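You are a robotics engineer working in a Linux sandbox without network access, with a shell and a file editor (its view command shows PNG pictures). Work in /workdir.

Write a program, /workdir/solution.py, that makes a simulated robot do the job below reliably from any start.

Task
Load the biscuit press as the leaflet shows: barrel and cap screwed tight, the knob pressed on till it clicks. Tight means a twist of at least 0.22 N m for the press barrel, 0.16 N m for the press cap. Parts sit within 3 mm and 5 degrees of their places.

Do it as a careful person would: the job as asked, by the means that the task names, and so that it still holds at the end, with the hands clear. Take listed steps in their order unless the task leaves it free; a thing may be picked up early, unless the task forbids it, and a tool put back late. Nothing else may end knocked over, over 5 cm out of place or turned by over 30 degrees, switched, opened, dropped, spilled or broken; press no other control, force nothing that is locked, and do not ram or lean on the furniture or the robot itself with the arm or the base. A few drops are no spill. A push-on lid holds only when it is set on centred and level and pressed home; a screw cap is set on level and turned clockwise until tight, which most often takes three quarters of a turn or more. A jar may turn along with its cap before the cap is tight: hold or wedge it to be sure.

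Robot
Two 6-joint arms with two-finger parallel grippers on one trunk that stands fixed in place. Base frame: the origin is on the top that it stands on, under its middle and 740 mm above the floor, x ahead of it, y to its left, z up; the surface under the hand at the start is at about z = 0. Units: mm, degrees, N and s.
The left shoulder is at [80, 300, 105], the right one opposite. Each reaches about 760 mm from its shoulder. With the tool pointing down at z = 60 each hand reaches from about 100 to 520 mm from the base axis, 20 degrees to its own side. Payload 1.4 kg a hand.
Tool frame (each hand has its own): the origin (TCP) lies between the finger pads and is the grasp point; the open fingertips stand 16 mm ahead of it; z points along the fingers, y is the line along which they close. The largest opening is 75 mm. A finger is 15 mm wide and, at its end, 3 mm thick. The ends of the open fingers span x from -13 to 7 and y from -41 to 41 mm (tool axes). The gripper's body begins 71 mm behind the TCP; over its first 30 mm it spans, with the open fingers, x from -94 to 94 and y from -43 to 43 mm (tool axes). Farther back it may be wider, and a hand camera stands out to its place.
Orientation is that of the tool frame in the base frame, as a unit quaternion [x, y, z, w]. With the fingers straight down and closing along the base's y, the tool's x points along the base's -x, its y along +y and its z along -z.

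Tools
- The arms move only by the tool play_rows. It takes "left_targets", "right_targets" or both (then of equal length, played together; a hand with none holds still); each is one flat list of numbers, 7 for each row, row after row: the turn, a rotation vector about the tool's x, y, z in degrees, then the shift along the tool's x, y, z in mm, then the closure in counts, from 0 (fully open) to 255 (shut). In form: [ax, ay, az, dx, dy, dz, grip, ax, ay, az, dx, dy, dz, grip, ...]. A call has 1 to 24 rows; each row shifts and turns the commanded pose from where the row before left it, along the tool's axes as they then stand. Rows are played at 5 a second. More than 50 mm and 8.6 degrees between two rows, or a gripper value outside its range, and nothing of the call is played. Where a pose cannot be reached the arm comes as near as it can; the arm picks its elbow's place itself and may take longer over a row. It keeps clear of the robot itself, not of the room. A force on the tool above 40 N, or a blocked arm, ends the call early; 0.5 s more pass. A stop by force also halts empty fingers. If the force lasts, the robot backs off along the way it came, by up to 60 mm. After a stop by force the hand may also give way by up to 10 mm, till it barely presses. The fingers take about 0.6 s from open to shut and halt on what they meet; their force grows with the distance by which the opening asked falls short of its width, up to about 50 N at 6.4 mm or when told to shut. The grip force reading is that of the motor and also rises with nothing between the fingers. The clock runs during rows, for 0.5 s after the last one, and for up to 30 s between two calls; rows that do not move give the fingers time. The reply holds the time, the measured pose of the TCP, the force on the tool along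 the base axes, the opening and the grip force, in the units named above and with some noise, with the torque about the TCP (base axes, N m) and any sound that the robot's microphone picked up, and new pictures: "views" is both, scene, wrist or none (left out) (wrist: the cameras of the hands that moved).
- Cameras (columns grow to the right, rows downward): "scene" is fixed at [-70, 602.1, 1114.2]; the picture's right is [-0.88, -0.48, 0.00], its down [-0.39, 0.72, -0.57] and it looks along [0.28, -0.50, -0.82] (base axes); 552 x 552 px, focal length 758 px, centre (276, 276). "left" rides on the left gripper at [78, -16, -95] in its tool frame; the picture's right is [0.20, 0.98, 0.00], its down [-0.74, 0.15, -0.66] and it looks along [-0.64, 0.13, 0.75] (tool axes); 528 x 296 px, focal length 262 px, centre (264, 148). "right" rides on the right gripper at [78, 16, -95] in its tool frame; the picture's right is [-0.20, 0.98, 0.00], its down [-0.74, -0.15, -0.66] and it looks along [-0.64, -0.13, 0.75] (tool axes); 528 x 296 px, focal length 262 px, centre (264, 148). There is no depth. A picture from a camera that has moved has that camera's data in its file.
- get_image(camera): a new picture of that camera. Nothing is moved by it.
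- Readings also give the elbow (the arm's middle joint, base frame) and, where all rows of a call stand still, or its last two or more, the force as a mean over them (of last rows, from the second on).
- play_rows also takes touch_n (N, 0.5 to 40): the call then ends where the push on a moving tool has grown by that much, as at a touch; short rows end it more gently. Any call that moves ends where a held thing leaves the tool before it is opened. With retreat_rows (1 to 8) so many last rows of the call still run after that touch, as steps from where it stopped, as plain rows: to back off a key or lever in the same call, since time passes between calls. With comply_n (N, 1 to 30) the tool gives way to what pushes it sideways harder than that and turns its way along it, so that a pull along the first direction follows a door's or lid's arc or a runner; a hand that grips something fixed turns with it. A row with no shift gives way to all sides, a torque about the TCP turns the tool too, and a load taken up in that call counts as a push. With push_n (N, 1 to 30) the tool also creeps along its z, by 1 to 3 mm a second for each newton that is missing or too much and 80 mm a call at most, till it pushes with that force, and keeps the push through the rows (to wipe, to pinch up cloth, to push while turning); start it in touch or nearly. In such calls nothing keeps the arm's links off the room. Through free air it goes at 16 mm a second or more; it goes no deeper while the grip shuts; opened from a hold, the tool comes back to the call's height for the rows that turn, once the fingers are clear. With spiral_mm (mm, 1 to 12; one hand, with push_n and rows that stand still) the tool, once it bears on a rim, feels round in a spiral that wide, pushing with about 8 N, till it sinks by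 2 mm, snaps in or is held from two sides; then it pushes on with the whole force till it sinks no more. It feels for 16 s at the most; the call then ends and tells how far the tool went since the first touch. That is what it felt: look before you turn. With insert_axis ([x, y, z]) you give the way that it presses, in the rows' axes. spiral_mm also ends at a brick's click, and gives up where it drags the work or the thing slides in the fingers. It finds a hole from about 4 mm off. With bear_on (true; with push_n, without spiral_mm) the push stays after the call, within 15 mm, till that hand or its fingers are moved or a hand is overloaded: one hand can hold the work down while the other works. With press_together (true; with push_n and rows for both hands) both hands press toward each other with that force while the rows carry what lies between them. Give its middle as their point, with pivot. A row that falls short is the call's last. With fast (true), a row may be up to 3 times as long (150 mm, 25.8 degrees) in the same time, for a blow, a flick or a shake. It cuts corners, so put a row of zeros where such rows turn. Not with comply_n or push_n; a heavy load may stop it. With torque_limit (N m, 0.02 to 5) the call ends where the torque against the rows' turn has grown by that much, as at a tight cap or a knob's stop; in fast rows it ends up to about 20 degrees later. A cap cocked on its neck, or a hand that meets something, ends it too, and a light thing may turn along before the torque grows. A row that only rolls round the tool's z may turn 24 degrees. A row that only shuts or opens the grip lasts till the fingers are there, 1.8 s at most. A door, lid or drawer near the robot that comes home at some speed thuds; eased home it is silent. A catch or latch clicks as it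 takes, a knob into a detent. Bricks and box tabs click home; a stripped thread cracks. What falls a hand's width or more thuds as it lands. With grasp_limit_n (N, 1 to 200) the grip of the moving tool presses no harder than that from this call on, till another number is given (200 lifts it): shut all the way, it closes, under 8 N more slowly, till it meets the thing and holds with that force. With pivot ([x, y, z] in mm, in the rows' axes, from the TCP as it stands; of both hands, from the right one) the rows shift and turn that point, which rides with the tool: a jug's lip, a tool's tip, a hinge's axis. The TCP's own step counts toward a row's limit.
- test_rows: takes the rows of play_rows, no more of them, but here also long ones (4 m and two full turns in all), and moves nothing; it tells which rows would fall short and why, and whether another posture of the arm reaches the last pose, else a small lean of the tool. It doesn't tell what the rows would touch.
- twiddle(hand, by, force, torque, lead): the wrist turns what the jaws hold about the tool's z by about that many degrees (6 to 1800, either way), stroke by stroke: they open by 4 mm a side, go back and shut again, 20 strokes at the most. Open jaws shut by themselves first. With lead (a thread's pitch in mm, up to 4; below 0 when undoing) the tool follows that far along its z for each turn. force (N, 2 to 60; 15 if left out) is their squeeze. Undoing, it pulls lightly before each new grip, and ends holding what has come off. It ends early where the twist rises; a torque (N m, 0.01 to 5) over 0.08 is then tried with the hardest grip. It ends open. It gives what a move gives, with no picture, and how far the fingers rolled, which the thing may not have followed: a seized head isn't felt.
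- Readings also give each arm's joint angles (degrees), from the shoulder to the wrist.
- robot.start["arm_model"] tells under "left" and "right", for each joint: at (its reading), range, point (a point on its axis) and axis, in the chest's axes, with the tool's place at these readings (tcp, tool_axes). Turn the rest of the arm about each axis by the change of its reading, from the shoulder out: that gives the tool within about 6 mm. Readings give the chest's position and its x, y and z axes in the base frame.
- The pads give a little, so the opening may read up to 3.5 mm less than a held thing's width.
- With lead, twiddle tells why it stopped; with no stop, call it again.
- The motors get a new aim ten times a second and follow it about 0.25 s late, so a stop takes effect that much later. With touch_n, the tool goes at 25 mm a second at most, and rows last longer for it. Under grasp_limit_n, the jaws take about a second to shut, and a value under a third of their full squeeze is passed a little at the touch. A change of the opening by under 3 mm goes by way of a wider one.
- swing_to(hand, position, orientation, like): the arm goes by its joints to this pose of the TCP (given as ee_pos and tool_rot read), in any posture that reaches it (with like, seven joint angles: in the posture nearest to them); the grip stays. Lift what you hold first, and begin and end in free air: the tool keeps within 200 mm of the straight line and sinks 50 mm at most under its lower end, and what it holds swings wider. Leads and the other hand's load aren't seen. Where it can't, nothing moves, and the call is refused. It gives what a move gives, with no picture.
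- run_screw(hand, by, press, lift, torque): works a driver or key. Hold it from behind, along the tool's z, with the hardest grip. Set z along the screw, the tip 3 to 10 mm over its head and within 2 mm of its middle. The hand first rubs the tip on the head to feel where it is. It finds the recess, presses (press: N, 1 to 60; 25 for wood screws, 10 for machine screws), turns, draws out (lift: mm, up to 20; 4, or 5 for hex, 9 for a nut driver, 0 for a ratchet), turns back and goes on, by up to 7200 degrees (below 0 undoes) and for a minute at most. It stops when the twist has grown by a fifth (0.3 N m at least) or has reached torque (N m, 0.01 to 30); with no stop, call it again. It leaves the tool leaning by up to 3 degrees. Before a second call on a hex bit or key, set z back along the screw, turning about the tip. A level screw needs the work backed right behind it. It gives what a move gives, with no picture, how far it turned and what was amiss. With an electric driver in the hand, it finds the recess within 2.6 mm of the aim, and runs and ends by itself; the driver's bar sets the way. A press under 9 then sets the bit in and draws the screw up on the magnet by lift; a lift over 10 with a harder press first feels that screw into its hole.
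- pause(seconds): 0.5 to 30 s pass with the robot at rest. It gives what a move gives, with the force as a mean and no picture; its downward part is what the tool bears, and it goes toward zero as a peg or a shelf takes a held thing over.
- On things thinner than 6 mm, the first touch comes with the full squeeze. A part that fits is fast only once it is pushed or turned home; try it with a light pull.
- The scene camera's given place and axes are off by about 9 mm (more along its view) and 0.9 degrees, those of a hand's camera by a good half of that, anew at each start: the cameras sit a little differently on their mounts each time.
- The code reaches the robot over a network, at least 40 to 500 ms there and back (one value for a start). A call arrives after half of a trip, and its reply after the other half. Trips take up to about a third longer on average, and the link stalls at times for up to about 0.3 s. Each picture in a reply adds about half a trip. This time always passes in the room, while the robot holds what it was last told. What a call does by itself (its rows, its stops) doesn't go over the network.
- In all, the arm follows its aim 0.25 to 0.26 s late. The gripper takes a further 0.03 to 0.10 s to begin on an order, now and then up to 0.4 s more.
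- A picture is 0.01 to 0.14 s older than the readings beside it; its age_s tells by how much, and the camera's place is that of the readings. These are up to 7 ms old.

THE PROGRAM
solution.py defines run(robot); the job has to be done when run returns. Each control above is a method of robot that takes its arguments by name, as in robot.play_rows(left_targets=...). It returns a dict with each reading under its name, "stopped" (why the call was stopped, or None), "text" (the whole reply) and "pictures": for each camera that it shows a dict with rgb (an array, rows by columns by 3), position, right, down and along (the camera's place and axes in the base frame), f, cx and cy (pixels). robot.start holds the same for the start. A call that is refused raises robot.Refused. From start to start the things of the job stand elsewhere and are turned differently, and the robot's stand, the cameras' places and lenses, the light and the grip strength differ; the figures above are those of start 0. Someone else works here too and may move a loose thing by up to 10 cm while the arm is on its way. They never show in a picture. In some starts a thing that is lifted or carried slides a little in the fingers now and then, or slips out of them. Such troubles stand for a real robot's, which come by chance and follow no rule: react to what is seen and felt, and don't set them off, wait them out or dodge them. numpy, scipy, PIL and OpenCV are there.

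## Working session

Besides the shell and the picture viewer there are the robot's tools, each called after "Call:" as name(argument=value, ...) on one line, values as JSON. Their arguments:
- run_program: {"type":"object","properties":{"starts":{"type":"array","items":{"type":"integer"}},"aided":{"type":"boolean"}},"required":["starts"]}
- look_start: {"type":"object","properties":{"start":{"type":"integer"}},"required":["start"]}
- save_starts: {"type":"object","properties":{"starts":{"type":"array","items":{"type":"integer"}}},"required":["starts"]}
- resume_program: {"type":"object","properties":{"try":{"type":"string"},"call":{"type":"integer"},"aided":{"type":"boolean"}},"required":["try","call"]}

Start 0 reads:
time_s: 0.0
left_ee_pos: [396.9, 296.5, 114.6]
left_tool_rot: [-0.001, 1.0, -0.002, -0.014]
left_wrist_force: [-0.2, -1.0, 0.0]
left_ft_torque: [0.01, 0.0, 0.04]
left_width: 75.0
left_gripper_force: 0.0
left_joint angles: [0.4, 25.9, 0.0, 75.3, 80.3, 89.8, 0.5]
left_elbow: [195.0, 299.1, 341.8]
right_ee_pos: [395.8, -296.3, 123.0]
right_tool_rot: [0.0, 1.0, 0.002, -0.02]
right_wrist_force: [-0.1, 0.6, 0.2]
right_ft_torque: [-0.02, -0.02, -0.03]
right_width: 75.0
right_gripper_force: 0.1
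right_joint angles: [0.4, 26.6, 0.0, 72.6, 83.1, 89.7, 0.4]
right_elbow: [198.0, -298.9, 341.0]
chest position: [-0.0, -0.1, 104.8]
chest axes: [[1.0, 0.0, 0.0], [0.0, 1.0, 0.0], [0.0, 0.0, 1.0]]
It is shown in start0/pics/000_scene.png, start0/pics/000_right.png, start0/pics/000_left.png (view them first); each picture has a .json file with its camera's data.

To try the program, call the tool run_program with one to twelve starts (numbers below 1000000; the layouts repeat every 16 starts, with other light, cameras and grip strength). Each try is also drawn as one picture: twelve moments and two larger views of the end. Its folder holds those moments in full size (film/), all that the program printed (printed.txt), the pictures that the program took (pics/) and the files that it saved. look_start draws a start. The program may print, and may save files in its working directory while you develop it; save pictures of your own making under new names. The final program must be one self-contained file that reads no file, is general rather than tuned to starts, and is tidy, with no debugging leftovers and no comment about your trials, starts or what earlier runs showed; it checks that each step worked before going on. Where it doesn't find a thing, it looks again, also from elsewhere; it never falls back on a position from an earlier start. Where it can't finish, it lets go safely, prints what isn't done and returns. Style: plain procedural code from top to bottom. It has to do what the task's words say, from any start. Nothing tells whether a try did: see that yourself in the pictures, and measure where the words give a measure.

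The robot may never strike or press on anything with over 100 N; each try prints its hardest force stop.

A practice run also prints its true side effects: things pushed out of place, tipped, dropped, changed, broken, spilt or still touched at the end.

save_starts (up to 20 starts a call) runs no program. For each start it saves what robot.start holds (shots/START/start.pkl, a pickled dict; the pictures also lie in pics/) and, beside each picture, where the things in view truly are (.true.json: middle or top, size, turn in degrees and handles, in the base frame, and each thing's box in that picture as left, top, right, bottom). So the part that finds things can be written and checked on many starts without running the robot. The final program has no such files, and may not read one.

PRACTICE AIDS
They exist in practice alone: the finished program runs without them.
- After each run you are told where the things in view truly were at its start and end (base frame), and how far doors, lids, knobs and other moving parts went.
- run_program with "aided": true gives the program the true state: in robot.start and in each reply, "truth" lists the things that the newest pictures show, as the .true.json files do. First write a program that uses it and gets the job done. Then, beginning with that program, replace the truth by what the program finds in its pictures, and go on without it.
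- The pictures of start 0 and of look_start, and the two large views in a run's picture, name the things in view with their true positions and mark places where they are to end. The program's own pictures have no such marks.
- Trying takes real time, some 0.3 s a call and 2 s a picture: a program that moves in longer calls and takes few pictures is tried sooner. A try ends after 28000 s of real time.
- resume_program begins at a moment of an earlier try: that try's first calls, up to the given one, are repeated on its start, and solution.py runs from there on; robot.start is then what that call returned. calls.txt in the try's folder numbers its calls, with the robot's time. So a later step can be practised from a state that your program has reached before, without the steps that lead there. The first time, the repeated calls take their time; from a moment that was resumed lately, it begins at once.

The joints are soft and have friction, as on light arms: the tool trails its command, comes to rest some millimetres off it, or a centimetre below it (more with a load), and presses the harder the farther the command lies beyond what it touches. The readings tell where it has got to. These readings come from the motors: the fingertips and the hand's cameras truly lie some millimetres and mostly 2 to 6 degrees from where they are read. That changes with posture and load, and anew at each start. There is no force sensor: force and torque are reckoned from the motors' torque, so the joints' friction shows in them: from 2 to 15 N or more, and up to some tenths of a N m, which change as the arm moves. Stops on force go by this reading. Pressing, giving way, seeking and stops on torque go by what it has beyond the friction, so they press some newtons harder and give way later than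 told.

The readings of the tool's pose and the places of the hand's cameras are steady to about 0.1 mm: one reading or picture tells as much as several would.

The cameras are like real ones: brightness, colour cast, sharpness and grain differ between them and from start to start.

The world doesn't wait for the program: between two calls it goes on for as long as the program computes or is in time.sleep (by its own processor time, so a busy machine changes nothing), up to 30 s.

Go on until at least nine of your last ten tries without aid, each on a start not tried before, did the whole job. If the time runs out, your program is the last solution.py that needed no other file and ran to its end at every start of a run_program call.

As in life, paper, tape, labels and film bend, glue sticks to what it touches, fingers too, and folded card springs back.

```bash
cd /workdir; ls -laR . | head -50; cat start0/pics/*.json; nproc; free -g; python3 -c "import cv2, scipy, numpy; print(cv2.__version__, scipy.__version__, numpy.__version__)"
```

```text
.:
total 16
drwxr-xr-x  4 agent agent 4096 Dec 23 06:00 .
drwxr-xr-x 22 root  root  4096 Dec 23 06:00 ..
drwxr-xr-x  2 agent agent 4096 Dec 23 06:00 pics
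drwxr-xr-x  3 agent agent 4096 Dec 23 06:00 start0

./pics:
total 8
drwxr-xr-x 2 agent agent 4096 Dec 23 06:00 .
drwxr-xr-x 4 agent agent 4096 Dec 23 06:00 ..

./start0:
total 12
drwxr-xr-x 3 agent agent 4096 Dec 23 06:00 .
drwxr-xr-x 4 agent agent 4096 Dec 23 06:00 ..
drwxr-xr-x 2 agent agent 4096 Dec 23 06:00 pics

./start0/pics:
total 1140
drwxr-xr-x 2 agent agent   4096 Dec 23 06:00 .
drwxr-xr-x 3 agent agent   4096 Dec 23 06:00 ..
-rw-r--r-- 1 agent agent    195 Jan  1  1970 000_left.json
-rw-r--r-- 1 agent agent 283243 Jan  1  1970 000_left.png
-rw-r--r-- 1 agent agent    198 Jan  1  1970 000_right.json
-rw-r--r-- 1 agent agent 254144 Jan  1  1970 000_right.png
-rw-r--r-- 1 agent agent    196 Jan  1  1970 000_scene.json
-rw-r--r-- 1 agent agent 600702 Jan  1  1970 000_scene.png
{"position": [321.5, 280.9, 211.7], "right": [-0.2046, 0.9788, 0.0028], "down": [0.7561, 0.1562, 0.6356], "along": [0.6217, 0.1321, -0.7721], "f": 261.5, "cx": 264.0, "cy": 148.0, "age_s": 0.116}{"position": [322.1, -280.1, 220.0], "right": [0.2028, 0.9793, -0.0034], "down": [0.7644, -0.1561, 0.6255], "along": [0.6119, -0.1295, -0.7803], "f": 261.5, "cx": 264.0, "cy": 148.0, "age_s": 0.095}{"position": [-70.0, 602.1, 1114.2], "right": [-0.8774, -0.4798, 0.0], "down": [-0.3932, 0.7189, -0.5733], "along": [0.2751, -0.503, -0.8193], "f": 758.3, "cx": 276.0, "cy": 276.0, "age_s": 0.091}2
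               total        used        free      shared  buff/cache   available
Mem:               3           0           3           0           0           3
Swap:              0           0           0
4.12.0 1.16.1 2.3.5
```

View /workdir/start0/pics/000_scene.png

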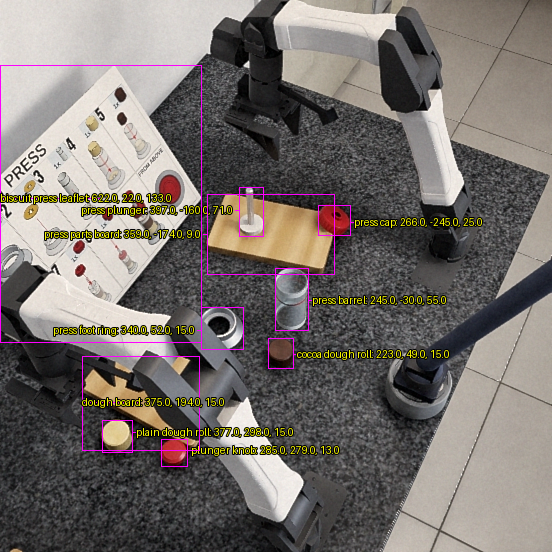

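View /workdir/start0/pics/000_right.png

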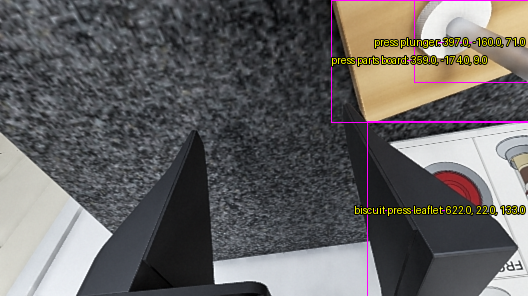

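View /workdir/start0/pics/000_left.png

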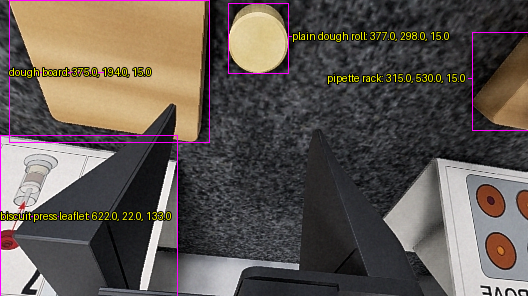

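Call:
save_starts(starts=[0,1,2,3,4,5,6,7,8,9,10,11,12,13,14,15])

```text
shots/0: start.pkl, pics/000_scene.true.json, pics/000_right.true.json, pics/000_left.true.json
shots/1: start.pkl, pics/000_scene.true.json, pics/000_right.true.json, pics/000_left.true.json
shots/2: start.pkl, pics/000_scene.true.json, pics/000_right.true.json, pics/000_left.true.json
shots/3: start.pkl, pics/000_scene.true.json, pics/000_right.true.json, pics/000_left.true.json
shots/4: start.pkl, pics/000_scene.true.json, pics/000_right.true.json, pics/000_left.true.json
shots/5: start.pkl, pics/000_scene.true.json, pics/000_right.true.json, pics/000_left.true.json
shots/6: start.pkl, pics/000_scene.true.json, pics/000_right.true.json, pics/000_left.true.json
shots/7: start.pkl, pics/000_scene.true.json, pics/000_right.true.json, pics/000_left.true.json
shots/8: start.pkl, pics/000_scene.true.json, pics/000_right.true.json, pics/000_left.true.json
shots/9: start.pkl, pics/000_scene.true.json, pics/000_right.true.json, pics/000_left.true.json
shots/10: start.pkl, pics/000_scene.true.json, pics/000_right.true.json, pics/000_left.true.json
shots/11: start.pkl, pics/000_scene.true.json, pics/000_right.true.json, pics/000_left.true.json
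shots/12: start.pkl, pics/000_scene.true.json, pics/000_right.true.json, pics/000_left.true.json
shots/13: start.pkl, pics/000_scene.true.json, pics/000_right.true.json, pics/000_left.true.json
shots/14: start.pkl, pics/000_scene.true.json, pics/000_right.true.json, pics/000_left.true.json
shots/15: start.pkl, pics/000_scene.true.json, pics/000_right.true.json, pics/000_left.true.json
```

```bash
cd /workdir; ls shots/0 shots/0/pics; cat shots/0/pics/000_scene.true.json; echo; python3 -c "
import pickle
d=pickle.load(open('shots/0/start.pkl','rb'))
for k,v in d.items():
    if k=='pictures':
        for c,p in v.items(): print(c,{a:(b if a!='rgb' else b.shape) for a,b in p.items()})
    else: print(k,repr(v))
"
python3 -c "
from PIL import Image
for g in range(4):
    W=Image.new('RGB',(1104,1104))
    for i in range(4):
        W.paste(Image.open(f'shots/{g*4+i}/pics/000_scene.png'),((i%2)*552,(i//2)*552))
    W.save(f'/tmp/g{g}.png')
"
```

```text
shots/0:
pics
start.pkl

shots/0/pics:
000_left.json
000_left.png
000_left.true.json
000_right.json
000_right.png
000_right.true.json
000_scene.json
000_scene.png
000_scene.true.json
{"time_s": 0.0, "things": [{"name": "press foot ring", "centre": [340.0, 52.0, 15.0], "size": [82.0, 82.0, 30.0], "yaw": -86.0, "tilt": 0, "foot_top_z": [0.0, 30.0], "box": [201, 307, 243, 349]}, {"name": "plain dough roll", "centre": [377.0, 298.0, 15.0], "size": [42.0, 42.0, 30.0], "yaw": -104.0, "tilt": 0, "foot_top_z": [0.0, 30.0], "box": [102, 420, 132, 452]}, {"name": "cocoa dough roll", "centre": [223.0, 49.0, 15.0], "size": [42.0, 42.0, 30.0], "yaw": 54.0, "tilt": 0, "foot_top_z": [0.0, 30.0], "box": [268, 338, 293, 368]}, {"name": "press plunger", "centre": [397.0, -160.0, 71.0], "size": [44.0, 44.0, 105.0], "yaw": 151.0, "tilt": 0, "foot_top_z":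 [18.0, 123.0], "box": [239, 187, 263, 236]}, {"name": "press barrel", "centre": [245.0, -30.0, 55.0], "size": [52.0, 52.0, 110.0], "yaw": 64.0, "tilt": 0, "foot_top_z": [0.0, 110.0], "box": [275, 268, 308, 330]}, {"name": "press cap", "centre": [266.0, -245.0, 25.0], "size": [60.0, 60.0, 24.0], "yaw": 173.0, "tilt": 29, "foot_top_z": [-6.0, 56.0], "box": [318, 205, 350, 235]}, {"name": "plunger knob", "centre": [285.0, 279.0, 13.0], "size": [38.0, 38.0, 26.0], "yaw": 89.0, "tilt": 0, "foot_top_z": [0.0, 27.0], "box": [161, 439, 187, 466]}, {"name": "dough board", "centre": [375.0, 194.0, 15.0], "size": [130.0, 220.0, 30.0], "yaw": -90.0, "tilt": 0, "foot_top_z": [0.0, 30.0], "box": [82, 356, 199, 450]}, {"name": "press parts board", "centre": [359.0, -174.0, 9.0], "size": [130.0, 220.0, 18.0], "yaw": -76.0, "tilt": 0, "foot_top_z": [0.0, 18.0], "box": [207, 194, 334, 274]}, {"name": "pipette rack", "centre": [315.0, 530.0, 15.0], "size": [48.0, 176.0, 30.0], "yaw": -90.0, "tilt": 0, "foot_top_z": [0.0, 30.0]}, {"name": "biscuit press leaflet", "centre": [622.0, 22.0, 133.0], "size": [420.0, 193.0, 265.0], "yaw": -91.0, "tilt": 0, "foot_top_z": [0.0, 265.0], "box": [0, 65, 201, 342]}]}
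stopped None
text 'time_s: 0.0\nleft_ee_pos: [396.9, 296.5, 114.6]\nleft_tool_rot: [-0.001, 1.0, -0.002, -0.014]\nleft_wrist_force: [-0.2, -1.0, 0.0]\nleft_ft_torque: [0.01, 0.0, 0.04]\nleft_width: 75.0\nleft_gripper_force: 0.0\nleft_joint angles: [0.4, 25.9, 0.0, 75.3, 80.3, 89.8, 0.5]\nleft_elbow: [195.0, 299.1, 341.8]\nright_ee_pos: [395.8, -296.3, 123.0]\nright_tool_rot: [0.0, 1.0, 0.002, -0.02]\nright_wrist_force: [-0.1, 0.6, 0.2]\nright_ft_torque: [-0.02, -0.02, -0.03]\nright_width: 75.0\nright_gripper_force: 0.1\nright_joint angles: [0.4, 26.6, 0.0, 72.6, 83.1, 89.7, 0.4]\nright_elbow: [198.0, -298.9, 341.0]\nchest position: [-0.0, -0.1, 104.8]\nchest axes: [[1.0, 0.0, 0.0], [0.0, 1.0, 0.0], [0.0, 0.0, 1.0]]'
time_s 0.0
left_ee_pos [396.9, 296.5, 114.6]
left_tool_rot [-0.001, 1.0, -0.002, -0.014]
left_wrist_force [-0.2, -1.0, 0.0]
left_ft_torque [0.01, 0.0, 0.04]
left_width 75.0
left_gripper_force 0.0
left_joint angles [0.4, 25.9, 0.0, 75.3, 80.3, 89.8, 0.5]
left_elbow [195.0, 299.1, 341.8]
right_ee_pos [395.8, -296.3, 123.0]
right_tool_rot [0.0, 1.0, 0.002, -0.02]
right_wrist_force [-0.1, 0.6, 0.2]
right_ft_torque [-0.02, -0.02, -0.03]
right_width 75.0
right_gripper_force 0.1
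right_joint angles [0.4, 26.6, 0.0, 72.6, 83.1, 89.7, 0.4]
right_elbow [198.0, -298.9, 341.0]
chest position [-0.0, -0.1, 104.8]
chest axes [[1.0, 0.0, 0.0], [0.0, 1.0, 0.0], [0.0, 0.0, 1.0]]
scene {'position': array([ -70. ,  602.1, 1114.2]), 'right': array([-0.8774, -0.4798,  0.    ]), 'down': array([-0.3932,  0.7189, -0.5733]), 'along': array([ 0.2751, -0.503 , -0.8193]), 'f': 758.3, 'cx': 276.0, 'cy': 276.0, 'age_s': 0.091, 'rgb': (552, 552, 3)}
right {'position': array([ 322.1, -280.1,  220. ]), 'right': array([ 0.2028,  0.9793, -0.0034]), 'down': array([ 0.7644, -0.1561,  0.6255]), 'along': array([ 0.6119, -0.1295, -0.7803]), 'f': 261.5, 'cx': 264.0, 'cy': 148.0, 'age_s': 0.095, 'rgb': (296, 528, 3)}
left {'position': array([321.5, 280.9, 211.7]), 'right': array([-0.2046,  0.9788,  0.0028]), 'down': array([0.7561, 0.1562, 0.6356]), 'along': array([ 0.6217,  0.1321, -0.7721]), 'f': 261.5, 'cx': 264.0, 'cy': 148.0, 'age_s': 0.116, 'rgb': (296, 528, 3)}
arm_model {'left': {'at': [0.4, 25.92, 0.0, 75.32, 80.32, 89.78, 0.48], 'range': [[-148.0, 173.0], [-88.0, 118.0], [0.0, 0.0], [2.0, 175.0], [-88.0, 88.0], [2.0, 178.0], [-118.0, 118.0]], 'point': [[60.0, 300.0, -40.9], [80.0, 299.8, 0.0], [80.0, 299.8, 0.0], [195.4, 299.0, 237.5], [447.4, 297.2, 248.6], [484.8, 297.0, 173.6], [444.4, 297.2, 139.3]], 'axis': [[0.0, 0.0, -1.0], [0.007, 1.0, 0.0], [0.0, 0.0, 0.0], [0.007, 1.0, 0.0], [0.007, 1.0, 0.0], [0.9996, -0.007, -0.0271], [0.0272, 0.0037, 0.9996]], 'slides': [False, False, False, False, False, False, False], 'tcp': [396.9, 296.6, 9.6], 'tool_axes': [[-0.9996, -0.0014, 0.0272], [-0.0015, 1.0, -0.0037], [-0.0272, -0.0037, -0.9996]]}, 'right': {'at': [0.42, 26.58, 0.0, 72.61, 83.11, 89.74, 0.43], 'range': [[-148.0, 173.0], [-88.0, 118.0], [0.0, 0.0], [2.0, 175.0], [-88.0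, 88.0], [2.0, 178.0], [-118.0, 118.0]], 'point': [[60.0, -300.0, -40.9], [80.0, -299.8, 0.0], [80.0, -299.8, 0.0], [198.1, -299.0, 236.1], [449.6, -297.1, 256.2], [486.1, -296.9, 180.7], [445.2, -297.0, 147.0]], 'axis': [[0.0, 0.0, 1.0], [-0.0074, 1.0, 0.0], [0.0, 0.0, 0.0], [-0.0074, 1.0, 0.0], [-0.0074, 1.0, 0.0], [-0.9992, -0.0074, 0.0402], [-0.0403, 0.0042, -0.9992]], 'slides': [False, False, False, False, False, False, False], 'tcp': [395.9, -296.4, 17.9], 'tool_axes': [[-0.9992, 0.0002, 0.0403], [0.0003, 1.0, 0.0042], [-0.0403, 0.0042, -0.9992]]}}
```

View /tmp/g0.png

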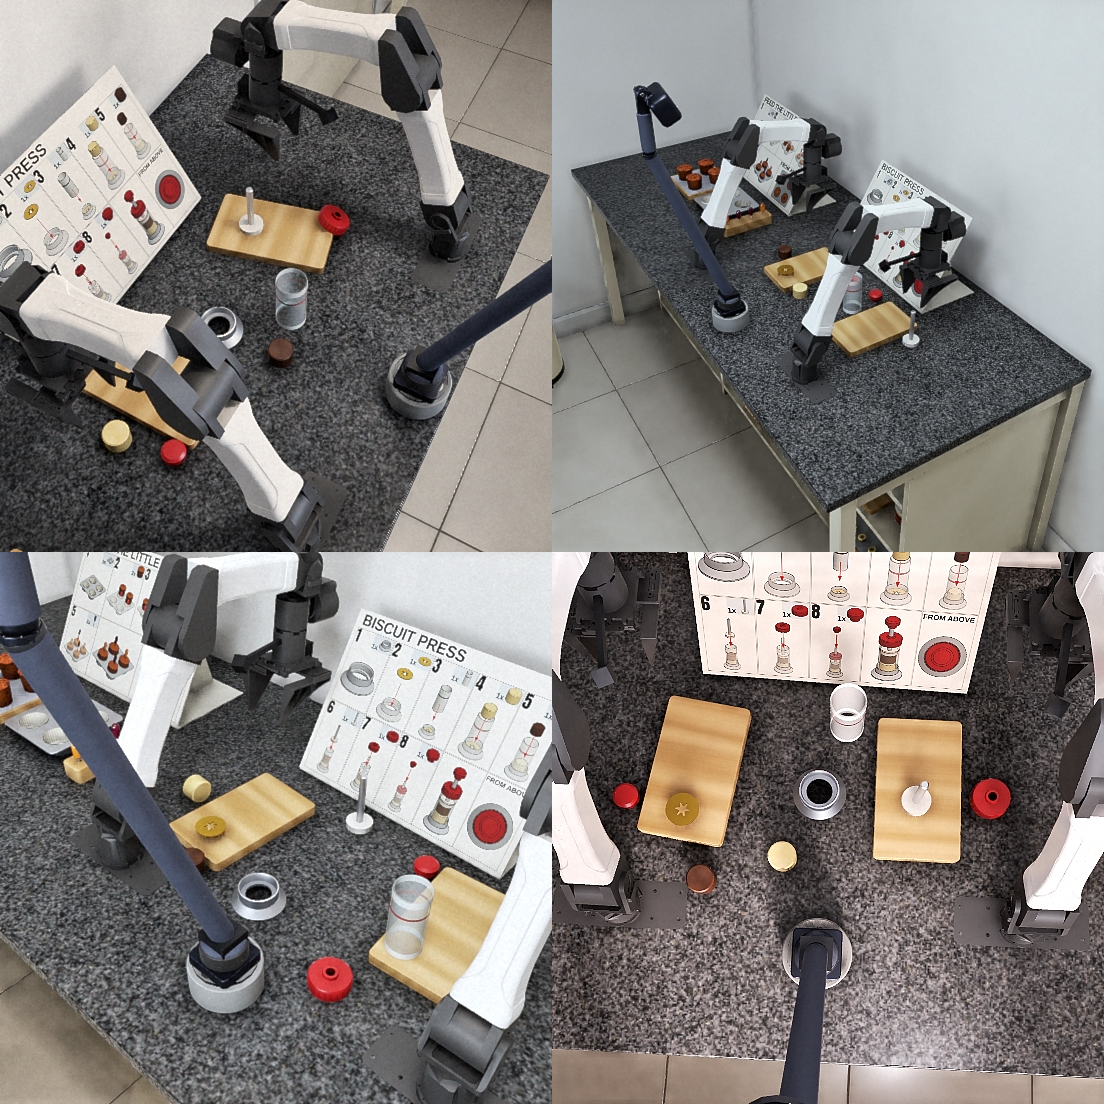

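View /tmp/g1.png

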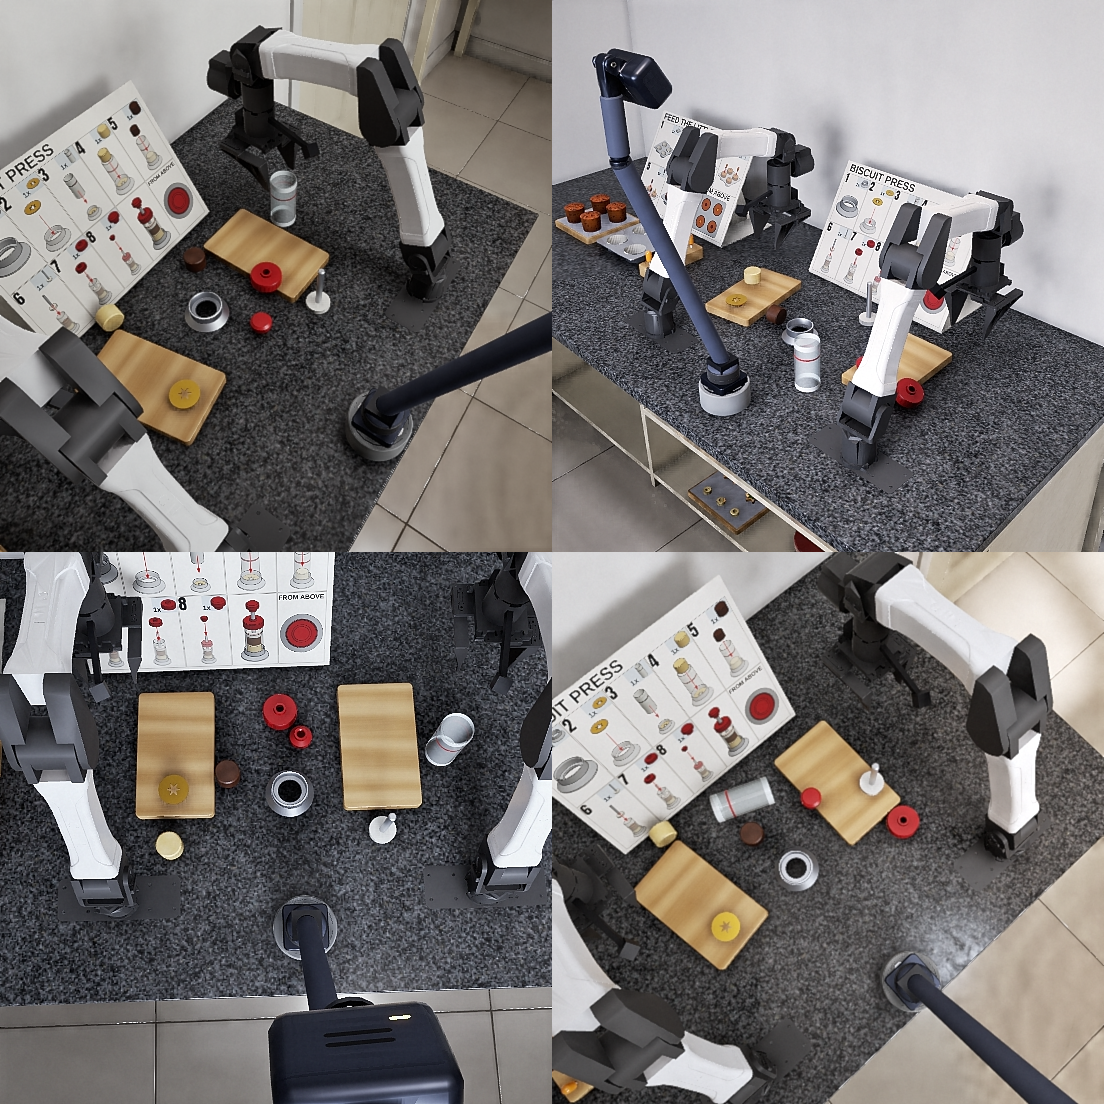

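View /tmp/g2.png

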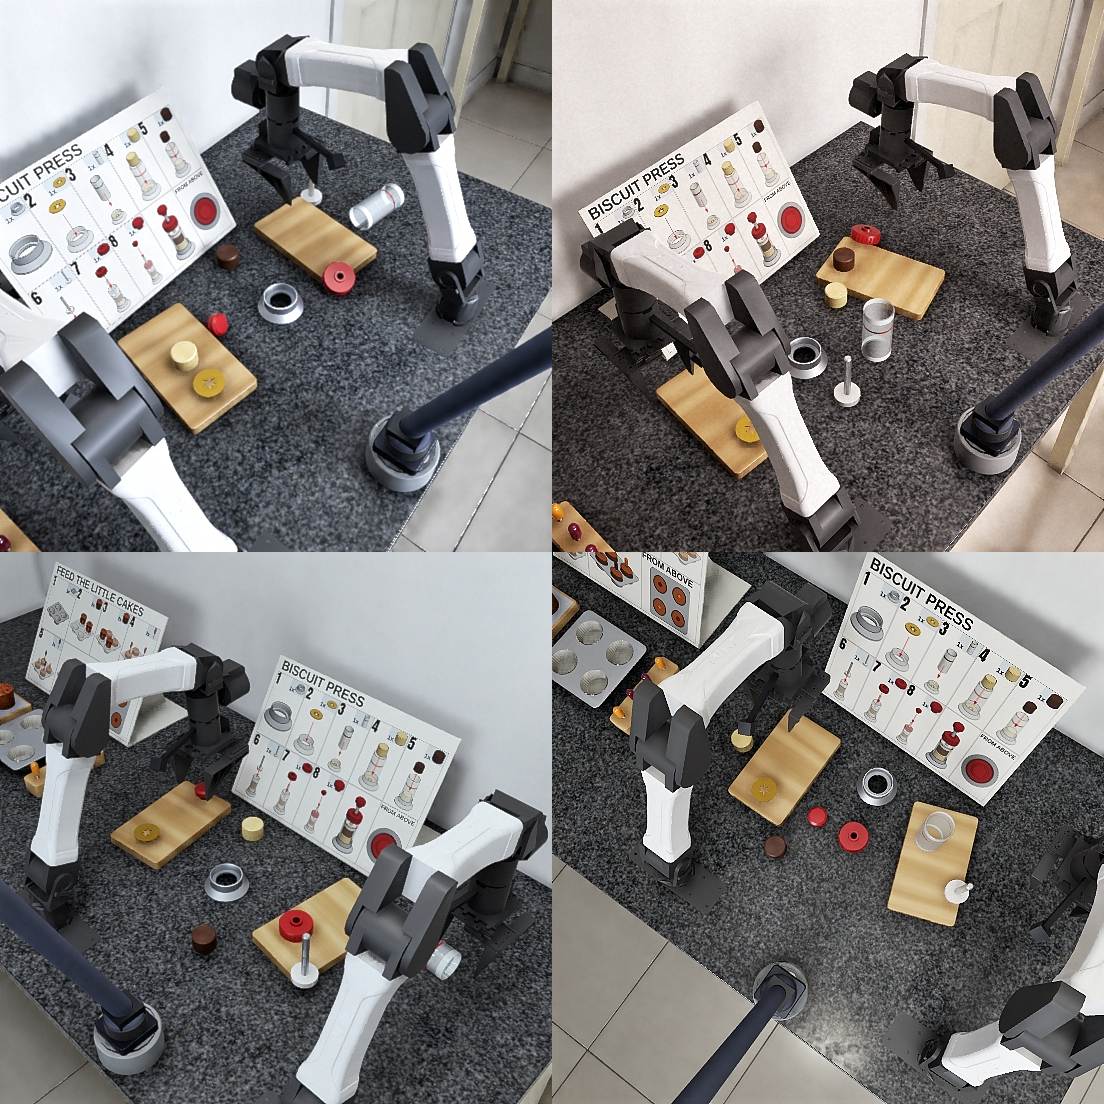

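View /tmp/g3.png

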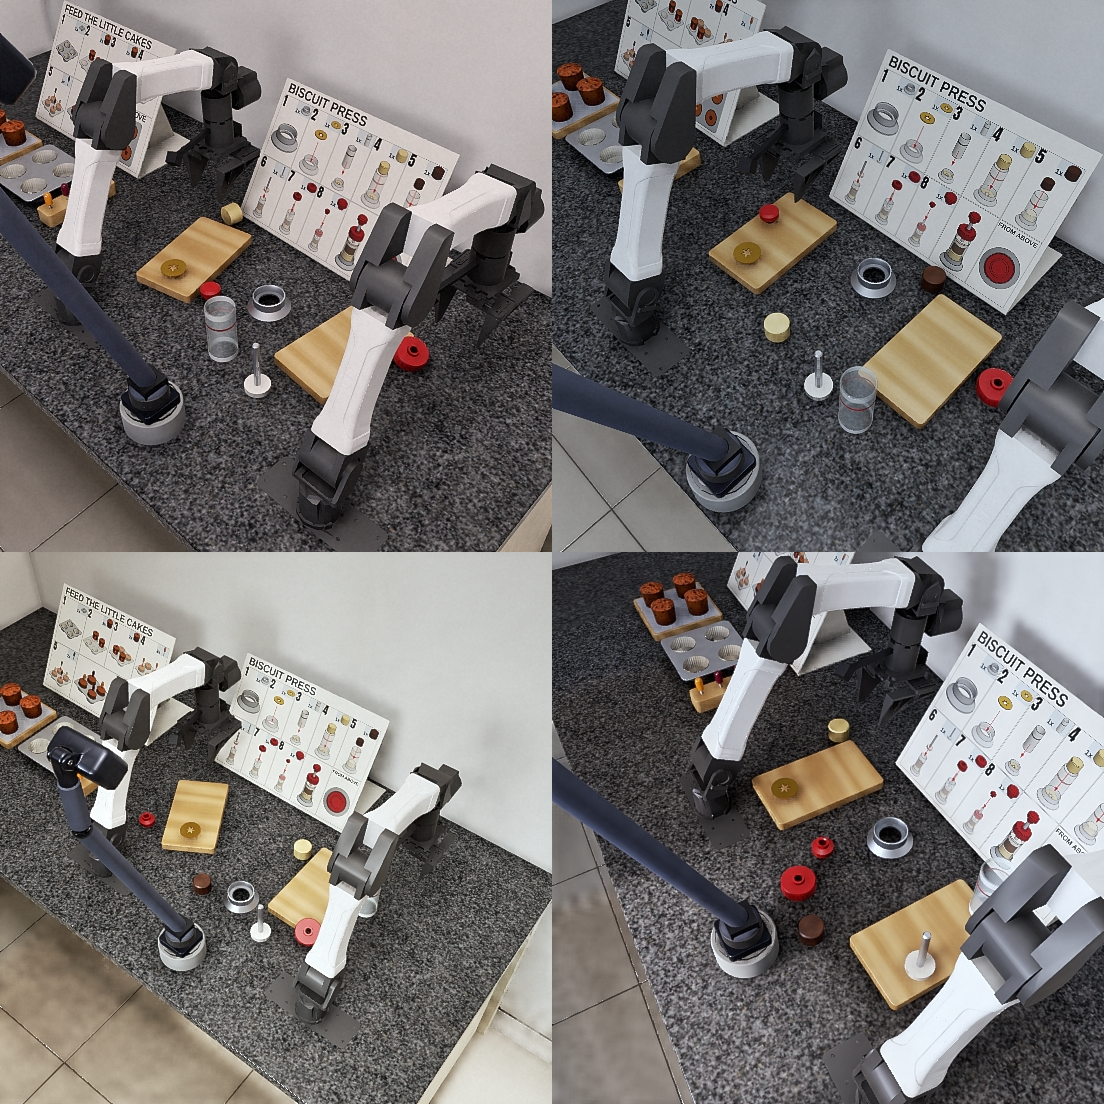

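```bash
cd /workdir; python3 -c "
import json,pickle
for s in range(16):
    T={}
    for c in ['scene','left','right']:
        for t in json.load(open(f'shots/{s}/pics/000_{c}.true.json'))['things']:
            T[t['name']]=t
    d=pickle.load(open(f'shots/{s}/start.pkl','rb'))
    print(s,'cam',d['pictures']['scene']['position'],d['pictures']['scene']['f'],d['pictures']['left']['f'],d['left_ee_pos'],d['right_ee_pos'],d['chest position'])
    print('   ','; '.join(f\"{n.replace('press ','').replace(' dough roll','')} {[int(x) for x in t['centre']]}\"+(f\" T{t['tilt']}\" if t['tilt'] else '')+(f\" y{int(t['yaw'])}\" if 'board' in n or 'leaf' in n else '') for n,t in sorted(T.items()) if 'press' in n or 'dough' in n or 'knob' in n or 'disc' in n))
    if s==2:
        for n,t in T.items(): print(t)
"
```

```text
0 cam [ -70.   602.1 1114.2] 758.3 261.5 [396.9, 296.5, 114.6] [395.8, -296.3, 123.0] [-0.0, -0.1, 104.8]
    biscuit leaflet [622, 22, 133] y-91; cocoa [223, 49, 15]; dough board [375, 194, 15] y-90; plain [377, 298, 15]; plunger knob [285, 279, 13]; barrel [245, -30, 55]; cap [266, -245, 25] T29; foot ring [340, 52, 15]; parts board [359, -174, 9] y-76; plunger [397, -160, 71]
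1 cam [ -653.1 -1546.9  1305.8] 758.3 261.5 [398.5, 295.8, 110.1] [397.6, -297.0, 118.5] [-0.2, 0.2, 105.0]
    biscuit leaflet [563, -44, 133] y-90; cocoa [288, 207, 15]; dough board [299, 101, 15] y-91; plain [224, 4, 15]; plunger knob [396, -130, 13]; barrel [316, -129, 55]; cap [373, -27, 12]; parts board [305, -240, 9] y-90; plunger [366, -337, 53]; star disc [231, 102, 31]
2 cam [-362.1 -413.2  742.3] 684.2 261.5 [398.1, 296.6, 120.5] [396.7, -296.8, 97.5] [0.1, 0.2, 105.0]
    biscuit leaflet [519, 30, 133] y-92; cocoa [114, 192, 15]; dough board [250, 212, 15] y-96; plain [245, 320, 21] T90; plunger knob [350, -84, 13]; barrel [196, -146, 73]; cap [90, -103, 12]; foot ring [136, 69, 15]; parts board [265, -176, 9] y-87; plunger [374, 62, 53]; star disc [182, 219, 31]
{'name': 'press foot ring', 'centre': [136.0, 69.0, 15.0], 'size': [82.0, 82.0, 30.0], 'yaw': 2.0, 'tilt': 0, 'foot_top_z': [0.0, 30.0]}
{'name': 'star disc', 'centre': [182.0, 219.0, 31.0], 'size': [50.0, 50.0, 2.0], 'yaw': -96.0, 'tilt': 0, 'foot_top_z': [30.0, 32.0]}
{'name': 'plain dough roll', 'centre': [245.0, 320.0, 21.0], 'size': [42.0, 42.0, 30.0], 'yaw': 174.0, 'tilt': 90, 'foot_top_z': [-4.0, 45.0]}
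{'name': 'cocoa dough roll', 'centre': [114.0, 192.0, 15.0], 'size': [42.0, 42.0, 30.0], 'yaw': 104.0, 'tilt': 0, 'foot_top_z': [0.0, 30.0]}
{'name': 'press plunger', 'centre': [374.0, 62.0, 53.0], 'size': [44.0, 44.0, 105.0], 'yaw': -176.0, 'tilt': 0, 'foot_top_z': [0.0, 105.0]}
{'name': 'press barrel', 'centre': [196.0, -146.0, 73.0], 'size': [52.0, 52.0, 110.0], 'yaw': -161.0, 'tilt': 0, 'foot_top_z': [18.0, 128.0]}
{'name': 'press cap', 'centre': [90.0, -103.0, 12.0], 'size': [60.0, 60.0, 24.0], 'yaw': 160.0, 'tilt': 0, 'foot_top_z': [0.0, 24.0]}
{'name': 'plunger knob', 'centre': [350.0, -84.0, 13.0], 'size': [38.0, 38.0, 26.0], 'yaw': -47.0, 'tilt': 0, 'foot_top_z': [0.0, 27.0]}
{'name': 'press parts board', 'centre': [265.0, -176.0, 9.0], 'size': [130.0, 220.0, 18.0], 'yaw': -87.0, 'tilt': 0, 'foot_top_z': [0.0, 18.0], 'box': [341, 0, 472, 23]}
{'name': 'dough board', 'centre': [250.0, 212.0, 15.0], 'size': [130.0, 220.0, 30.0], 'yaw': -96.0, 'tilt': 0, 'foot_top_z': [0.0, 30.0]}
{'name': 'biscuit press leaflet', 'centre': [519.0, 30.0, 133.0], 'size': [420.0, 193.0, 265.0], 'yaw': -92.0, 'tilt': 0, 'foot_top_z': [0.0, 265.0], 'box': [394, 51, 528, 296]}
{'name': 'grape juice pipette', 'centre': [236.0, 529.0, 37.0], 'size': [15.0, 15.0, 66.0], 'yaw': -90.0, 'tilt': 2, 'foot_top_z': [4.0, 70.0]}
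{'name': 'pipette rack', 'centre': [215.0, 530.0, 15.0], 'size': [48.0, 176.0, 30.0], 'yaw': -90.0, 'tilt': 0, 'foot_top_z': [0.0, 30.0]}
{'name': 'apple juice pipette', 'centre': [148.0, 529.0, 37.0], 'size': [15.0, 15.0, 66.0], 'yaw': -90.0, 'tilt': 2, 'foot_top_z': [4.0, 70.0]}
{'name': 'four cup tin', 'centre': [215.0, 675.0, 14.0], 'size': [172.0, 172.0, 27.0], 'yaw': -90.0, 'tilt': 0, 'foot_top_z': [0.0, 27.0]}
{'name': 'cake feeding leaflet', 'centre': [464.0, 725.0, 133.0], 'size': [420.0, 193.0, 265.0], 'yaw': -90.0, 'tilt': 0, 'foot_top_z': [0.0, 265.0]}
3 cam [   3.    -8.3 1010.8] 670.8 261.5 [398.6, 296.4, 122.1] [397.1, -296.3, 114.4] [0.1, 0.1, 104.9]
    biscuit leaflet [519, -7, 133] y-92; cocoa [100, 178, 15]; dough board [269, 203, 15] y-98; plain [140, 60, 15]; plunger knob [220, 303, 13]; barrel [354, -27, 55]; cap [246, -251, 12]; foot ring [243, 10, 15]; parts board [255, -140, 9] y-90; plunger [233, -136, 71]; star disc [201, 213, 31]
4 cam [-57.3 352.7 843.2] 542.0 261.5 [397.5, 296.6, 103.9] [397.2, -297.0, 118.9] [-0.1, 0.1, 105.0]
    biscuit leaflet [615, -4, 133] y-89; cocoa [456, -92, 15]; dough board [347, 151, 15] y-79; plain [492, 101, 21] T90; plunger knob [264, -49, 13]; barrel [386, -295, 55]; cap [312, -132, 30]; foot ring [364, -15, 15]; parts board [355, -190, 9] y-90; plunger [207, -151, 53]; star disc [280, 138, 31]
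5 cam [-717.8 -959.9  950.2] 758.3 261.5 [392.8, 297.0, 115.6] [396.2, -297.0, 122.6] [0.1, 0.0, 105.0]
    biscuit leaflet [583, 36, 133] y-90; cocoa [265, 132, 21] T90; dough board [301, 248, 15] y-80; plain [336, 293, 33]; plunger knob [246, -155, 31]; barrel [147, -84, 55]; cap [245, -269, 25] T28; foot ring [261, 52, 15]; parts board [310, -189, 9] y-89; plunger [414, -20, 53]; star disc [234, 237, 31]
6 cam [ -52.2   40.6 1025.5] 634.0 261.5 [398.9, 296.6, 109.6] [395.8, -296.3, 119.7] [0.0, -0.0, 105.1]
    biscuit leaflet [554, 146, 133] y-90; cocoa [261, 118, 15]; dough board [301, 205, 15] y-91; plain [142, 215, 15]; plunger knob [324, -8, 13] T180; barrel [293, -247, 55]; cap [372, 26, 12]; foot ring [228, 14, 15]; parts board [305, -140, 9] y-90; plunger [158, -137, 53]; star disc [233, 206, 31]
7 cam [133.7  65.3 972.8] 523.4 261.5 [397.6, 296.9, 109.4] [397.3, -296.6, 117.9] [-0.0, -0.1, 105.0]
    biscuit leaflet [610, 30, 133] y-90; cocoa [382, 39, 15]; dough board [348, 192, 15] y-80; plain [491, 162, 21] T90; plunger knob [357, -86, 31]; barrel [442, 10, 26] T90; cap [215, -187, 12]; foot ring [280, 19, 15]; parts board [355, -147, 9] y-89; plunger [306, -191, 71]; star disc [281, 180, 31]
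8 cam [-91.1 386.2 809. ] 580.8 261.5 [396.1, 296.8, 110.1] [396.9, -296.8, 118.4] [0.1, -0.1, 105.0]
    biscuit leaflet [612, -22, 133] y-90; cocoa [462, -145, 15]; dough board [362, 75, 15] y-100; plain [360, 76, 33]; plunger knob [371, -11, 16] T61; barrel [305, -430, 26] T90; cap [259, -222, 25] T28; foot ring [315, -121, 15]; parts board [360, -287, 9] y-100; plunger [442, -391, 53]; star disc [295, 88, 31]
9 cam [-256.4  649.9 1043.6] 758.3 261.5 [398.0, 296.6, 115.3] [396.8, -296.9, 123.5] [0.0, 0.1, 105.0]
    biscuit leaflet [619, 24, 133] y-87; cocoa [429, -146, 33]; dough board [354, 234, 15] y-94; plain [389, -78, 15]; plunger knob [473, 141, 16] T58; barrel [255, -36, 55]; cap [454, -242, 22] T22; foot ring [334, 67, 15]; parts board [362, -177, 9] y-75; plunger [228, 74, 53]; star disc [286, 238, 31]
10 cam [-294.9 -599.7 1018.9] 758.3 261.5 [396.7, 296.5, 113.7] [397.3, -296.7, 118.2] [0.1, -0.1, 104.9]
    biscuit leaflet [621, 122, 133] y-89; cocoa [208, 65, 15]; dough board [368, 339, 15] y-84; plain [462, 205, 15]; plunger knob [460, 344, 31]; barrel [447, -218, 26] T90; cap [331, -33, 30]; foot ring [329, 139, 15]; parts board [371, -62, 9] y-98; plunger [266, -112, 71]; star disc [300, 332, 31]
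11 cam [118.7 -23.  989. ] 507.4 261.5 [398.3, 297.1, 115.0] [395.6, -295.3, 123.4] [0.0, -0.1, 104.9]
    biscuit leaflet [619, 80, 133] y-93; cocoa [208, 166, 15]; dough board [355, 250, 15] y-90; plain [349, 354, 15]; plunger knob [304, 134, 13]; barrel [391, -69, 73]; cap [312, 53, 12]; foot ring [428, 74, 15]; parts board [358, -103, 9] y-71; plunger [333, -167, 71]; star disc [287, 250, 31]
12 cam [-410.8 -668.9  975.2] 758.3 261.5 [396.8, 296.3, 114.3] [395.2, -296.6, 122.5] [-0.0, -0.0, 104.9]
    biscuit leaflet [570, 83, 133] y-92; cocoa [417, -127, 33]; dough board [313, 249, 15] y-79; plain [452, 289, 21] T90; plunger knob [260, 148, 13]; barrel [179, 28, 55]; cap [382, -226, 22] T20; foot ring [315, 47, 15]; parts board [322, -129, 9] y-96; plunger [160, -75, 53]; star disc [247, 236, 31]
13 cam [-120.8 -320.   841.8] 594.3 261.5 [395.0, 296.6, 110.8] [397.2, -297.0, 118.6] [-0.1, 0.0, 104.8]
    biscuit leaflet [610, 80, 133] y-90; cocoa [481, 3, 15]; dough board [353, 278, 15] y-87; plain [218, 127, 15]; plunger knob [378, 318, 31]; barrel [194, -71, 55]; cap [381, -197, 12]; foot ring [414, 84, 15]; parts board [355, -90, 9] y-90; plunger [191, 4, 53]; star disc [285, 275, 31]
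14 cam [-565.6 -687.9 1408.5] 758.3 261.5 [396.3, 296.7, 124.0] [398.7, -296.3, 127.6] [0.1, -0.1, 104.9]
    biscuit leaflet [583, 124, 133] y-90; cocoa [153, 79, 15]; dough board [307, 236, 15] y-59; plain [378, -41, 15]; plunger knob [220, 320, 13] T180; barrel [338, -247, 55]; cap [194, -192, 24] T26; foot ring [184, -11, 15]; parts board [305, -140, 9] y-90; plunger [138, -104, 53]; star disc [249, 201, 31]
15 cam [ -79.  -438.7  867.1] 604.0 261.5 [397.1, 296.5, 101.3] [397.6, -296.6, 117.9] [0.1, -0.0, 104.9]
    biscuit leaflet [519, 19, 133] y-88; cocoa [100, -27, 15]; dough board [255, 250, 15] y-90; plain [356, 351, 15]; plunger knob [193, 110, 13] T180; barrel [361, -129, 73]; cap [123, 65, 12]; foot ring [307, 73, 15]; parts board [256, -129, 9] y-88; plunger [214, -162, 71]; star disc [187, 250, 31]
```

```bash
cd /workdir; python3 -c "
from PIL import Image
im=Image.open('shots/11/pics/000_scene.png').crop((260,0,552,270)).resize((1168,1080),Image.LANCZOS); im.save('/tmp/a.png')
im=Image.open('shots/3/pics/000_scene.png').crop((40,0,480,340)).resize((1320,1020),Image.LANCZOS); im.save('/tmp/b.png')
"; cat shots/11/pics/000_scene.true.json
```

```text
{"time_s": 0.0, "things": [{"name": "press foot ring", "centre": [428.0, 74.0, 15.0], "size": [82.0, 82.0, 30.0], "yaw": 176.0, "tilt": 0, "foot_top_z": [0.0, 30.0], "box": [305, 215, 345, 254]}, {"name": "star disc", "centre": [287.0, 250.0, 31.0], "size": [50.0, 50.0, 2.0], "yaw": -90.0, "tilt": 0, "foot_top_z": [30.0, 32.0], "box": [199, 225, 225, 250]}, {"name": "plain dough roll", "centre": [349.0, 354.0, 15.0], "size": [42.0, 42.0, 30.0], "yaw": -114.0, "tilt": 0, "foot_top_z": [0.0, 30.0], "box": [179, 177, 202, 200]}, {"name": "cocoa dough roll", "centre": [208.0, 166.0, 15.0], "size": [42.0, 42.0, 30.0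], "yaw": 160.0, "tilt": 0, "foot_top_z": [0.0, 30.0], "box": [212, 283, 235, 307]}, {"name": "press plunger", "centre": [333.0, -167.0, 71.0], "size": [44.0, 44.0, 105.0], "yaw": 40.0, "tilt": 0, "foot_top_z": [18.0, 123.0], "box": [392, 328, 421, 352]}, {"name": "press barrel", "centre": [391.0, -69.0, 73.0], "size": [52.0, 52.0, 110.0], "yaw": -161.0, "tilt": 0, "foot_top_z": [18.0, 128.0], "box": [363, 259, 403, 300]}, {"name": "press cap", "centre": [312.0, 53.0, 12.0], "size": [60.0, 60.0, 24.0], "yaw": 46.0, "tilt": 0, "foot_top_z": [0.0, 24.0], "box": [286, 270, 317, 301]}, {"name": "plunger knob", "centre": [304.0, 134.0, 13.0], "size": [38.0, 38.0, 26.0], "yaw": -68.0, "tilt": 0, "foot_top_z": [0.0, 27.0], "box": [256, 255, 275, 275]}, {"name": "dough board", "centre": [355.0, 250.0, 15.0], "size": [130.0, 220.0, 30.0], "yaw": -90.0, "tilt": 0, "foot_top_z": [0.0, 30.0], "box": [176, 157, 289, 275]}, {"name": "press parts board", "centre": [358.0, -103.0, 9.0], "size": [130.0, 220.0, 18.0], "yaw": -71.0, "tilt": 0, "foot_top_z": [0.0, 18.0], "box": [335, 249, 426, 375]}, {"name": "apple juice pipette", "centre": [380.0, 580.0, 37.0], "size": [15.0, 15.0, 66.0], "yaw": -90.0, "tilt": 2, "foot_top_z": [4.0, 70.0], "box": [103, 105, 114, 118]}, {"name": "grape juice pipette", "centre": [336.0, 579.0, 37.0], "size": [15.0, 15.0, 66.0], "yaw": -90.0, "tilt": 2, "foot_top_z": [4.0, 70.0], "box": [89, 121, 100, 130]}, {"name": "biscuit press leaflet", "centre": [619.0, 80.0, 133.0], "size": [420.0, 193.0, 265.0], "yaw": -93.0, "tilt": 0, "foot_top_z": [0.0, 265.0], "box": [270, 0, 534, 255]}, {"name": "grape juice pipette", "centre": [292.0, 581.0, 37.0], "size": [15.0, 15.0, 66.0], "yaw": -90.0, "tilt": 2, "foot_top_z": [4.0, 70.0], "box": [74, 137, 82, 148]}, {"name":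 "pipette rack", "centre": [315.0, 580.0, 15.0], "size": [48.0, 176.0, 30.0], "yaw": -90.0, "tilt": 0, "foot_top_z": [0.0, 30.0], "box": [58, 105, 128, 183]}, {"name": "apple juice pipette", "centre": [248.0, 579.0, 37.0], "size": [15.0, 15.0, 66.0], "yaw": -90.0, "tilt": 2, "foot_top_z": [4.0, 70.0], "box": [61, 154, 73, 166]}]}
```

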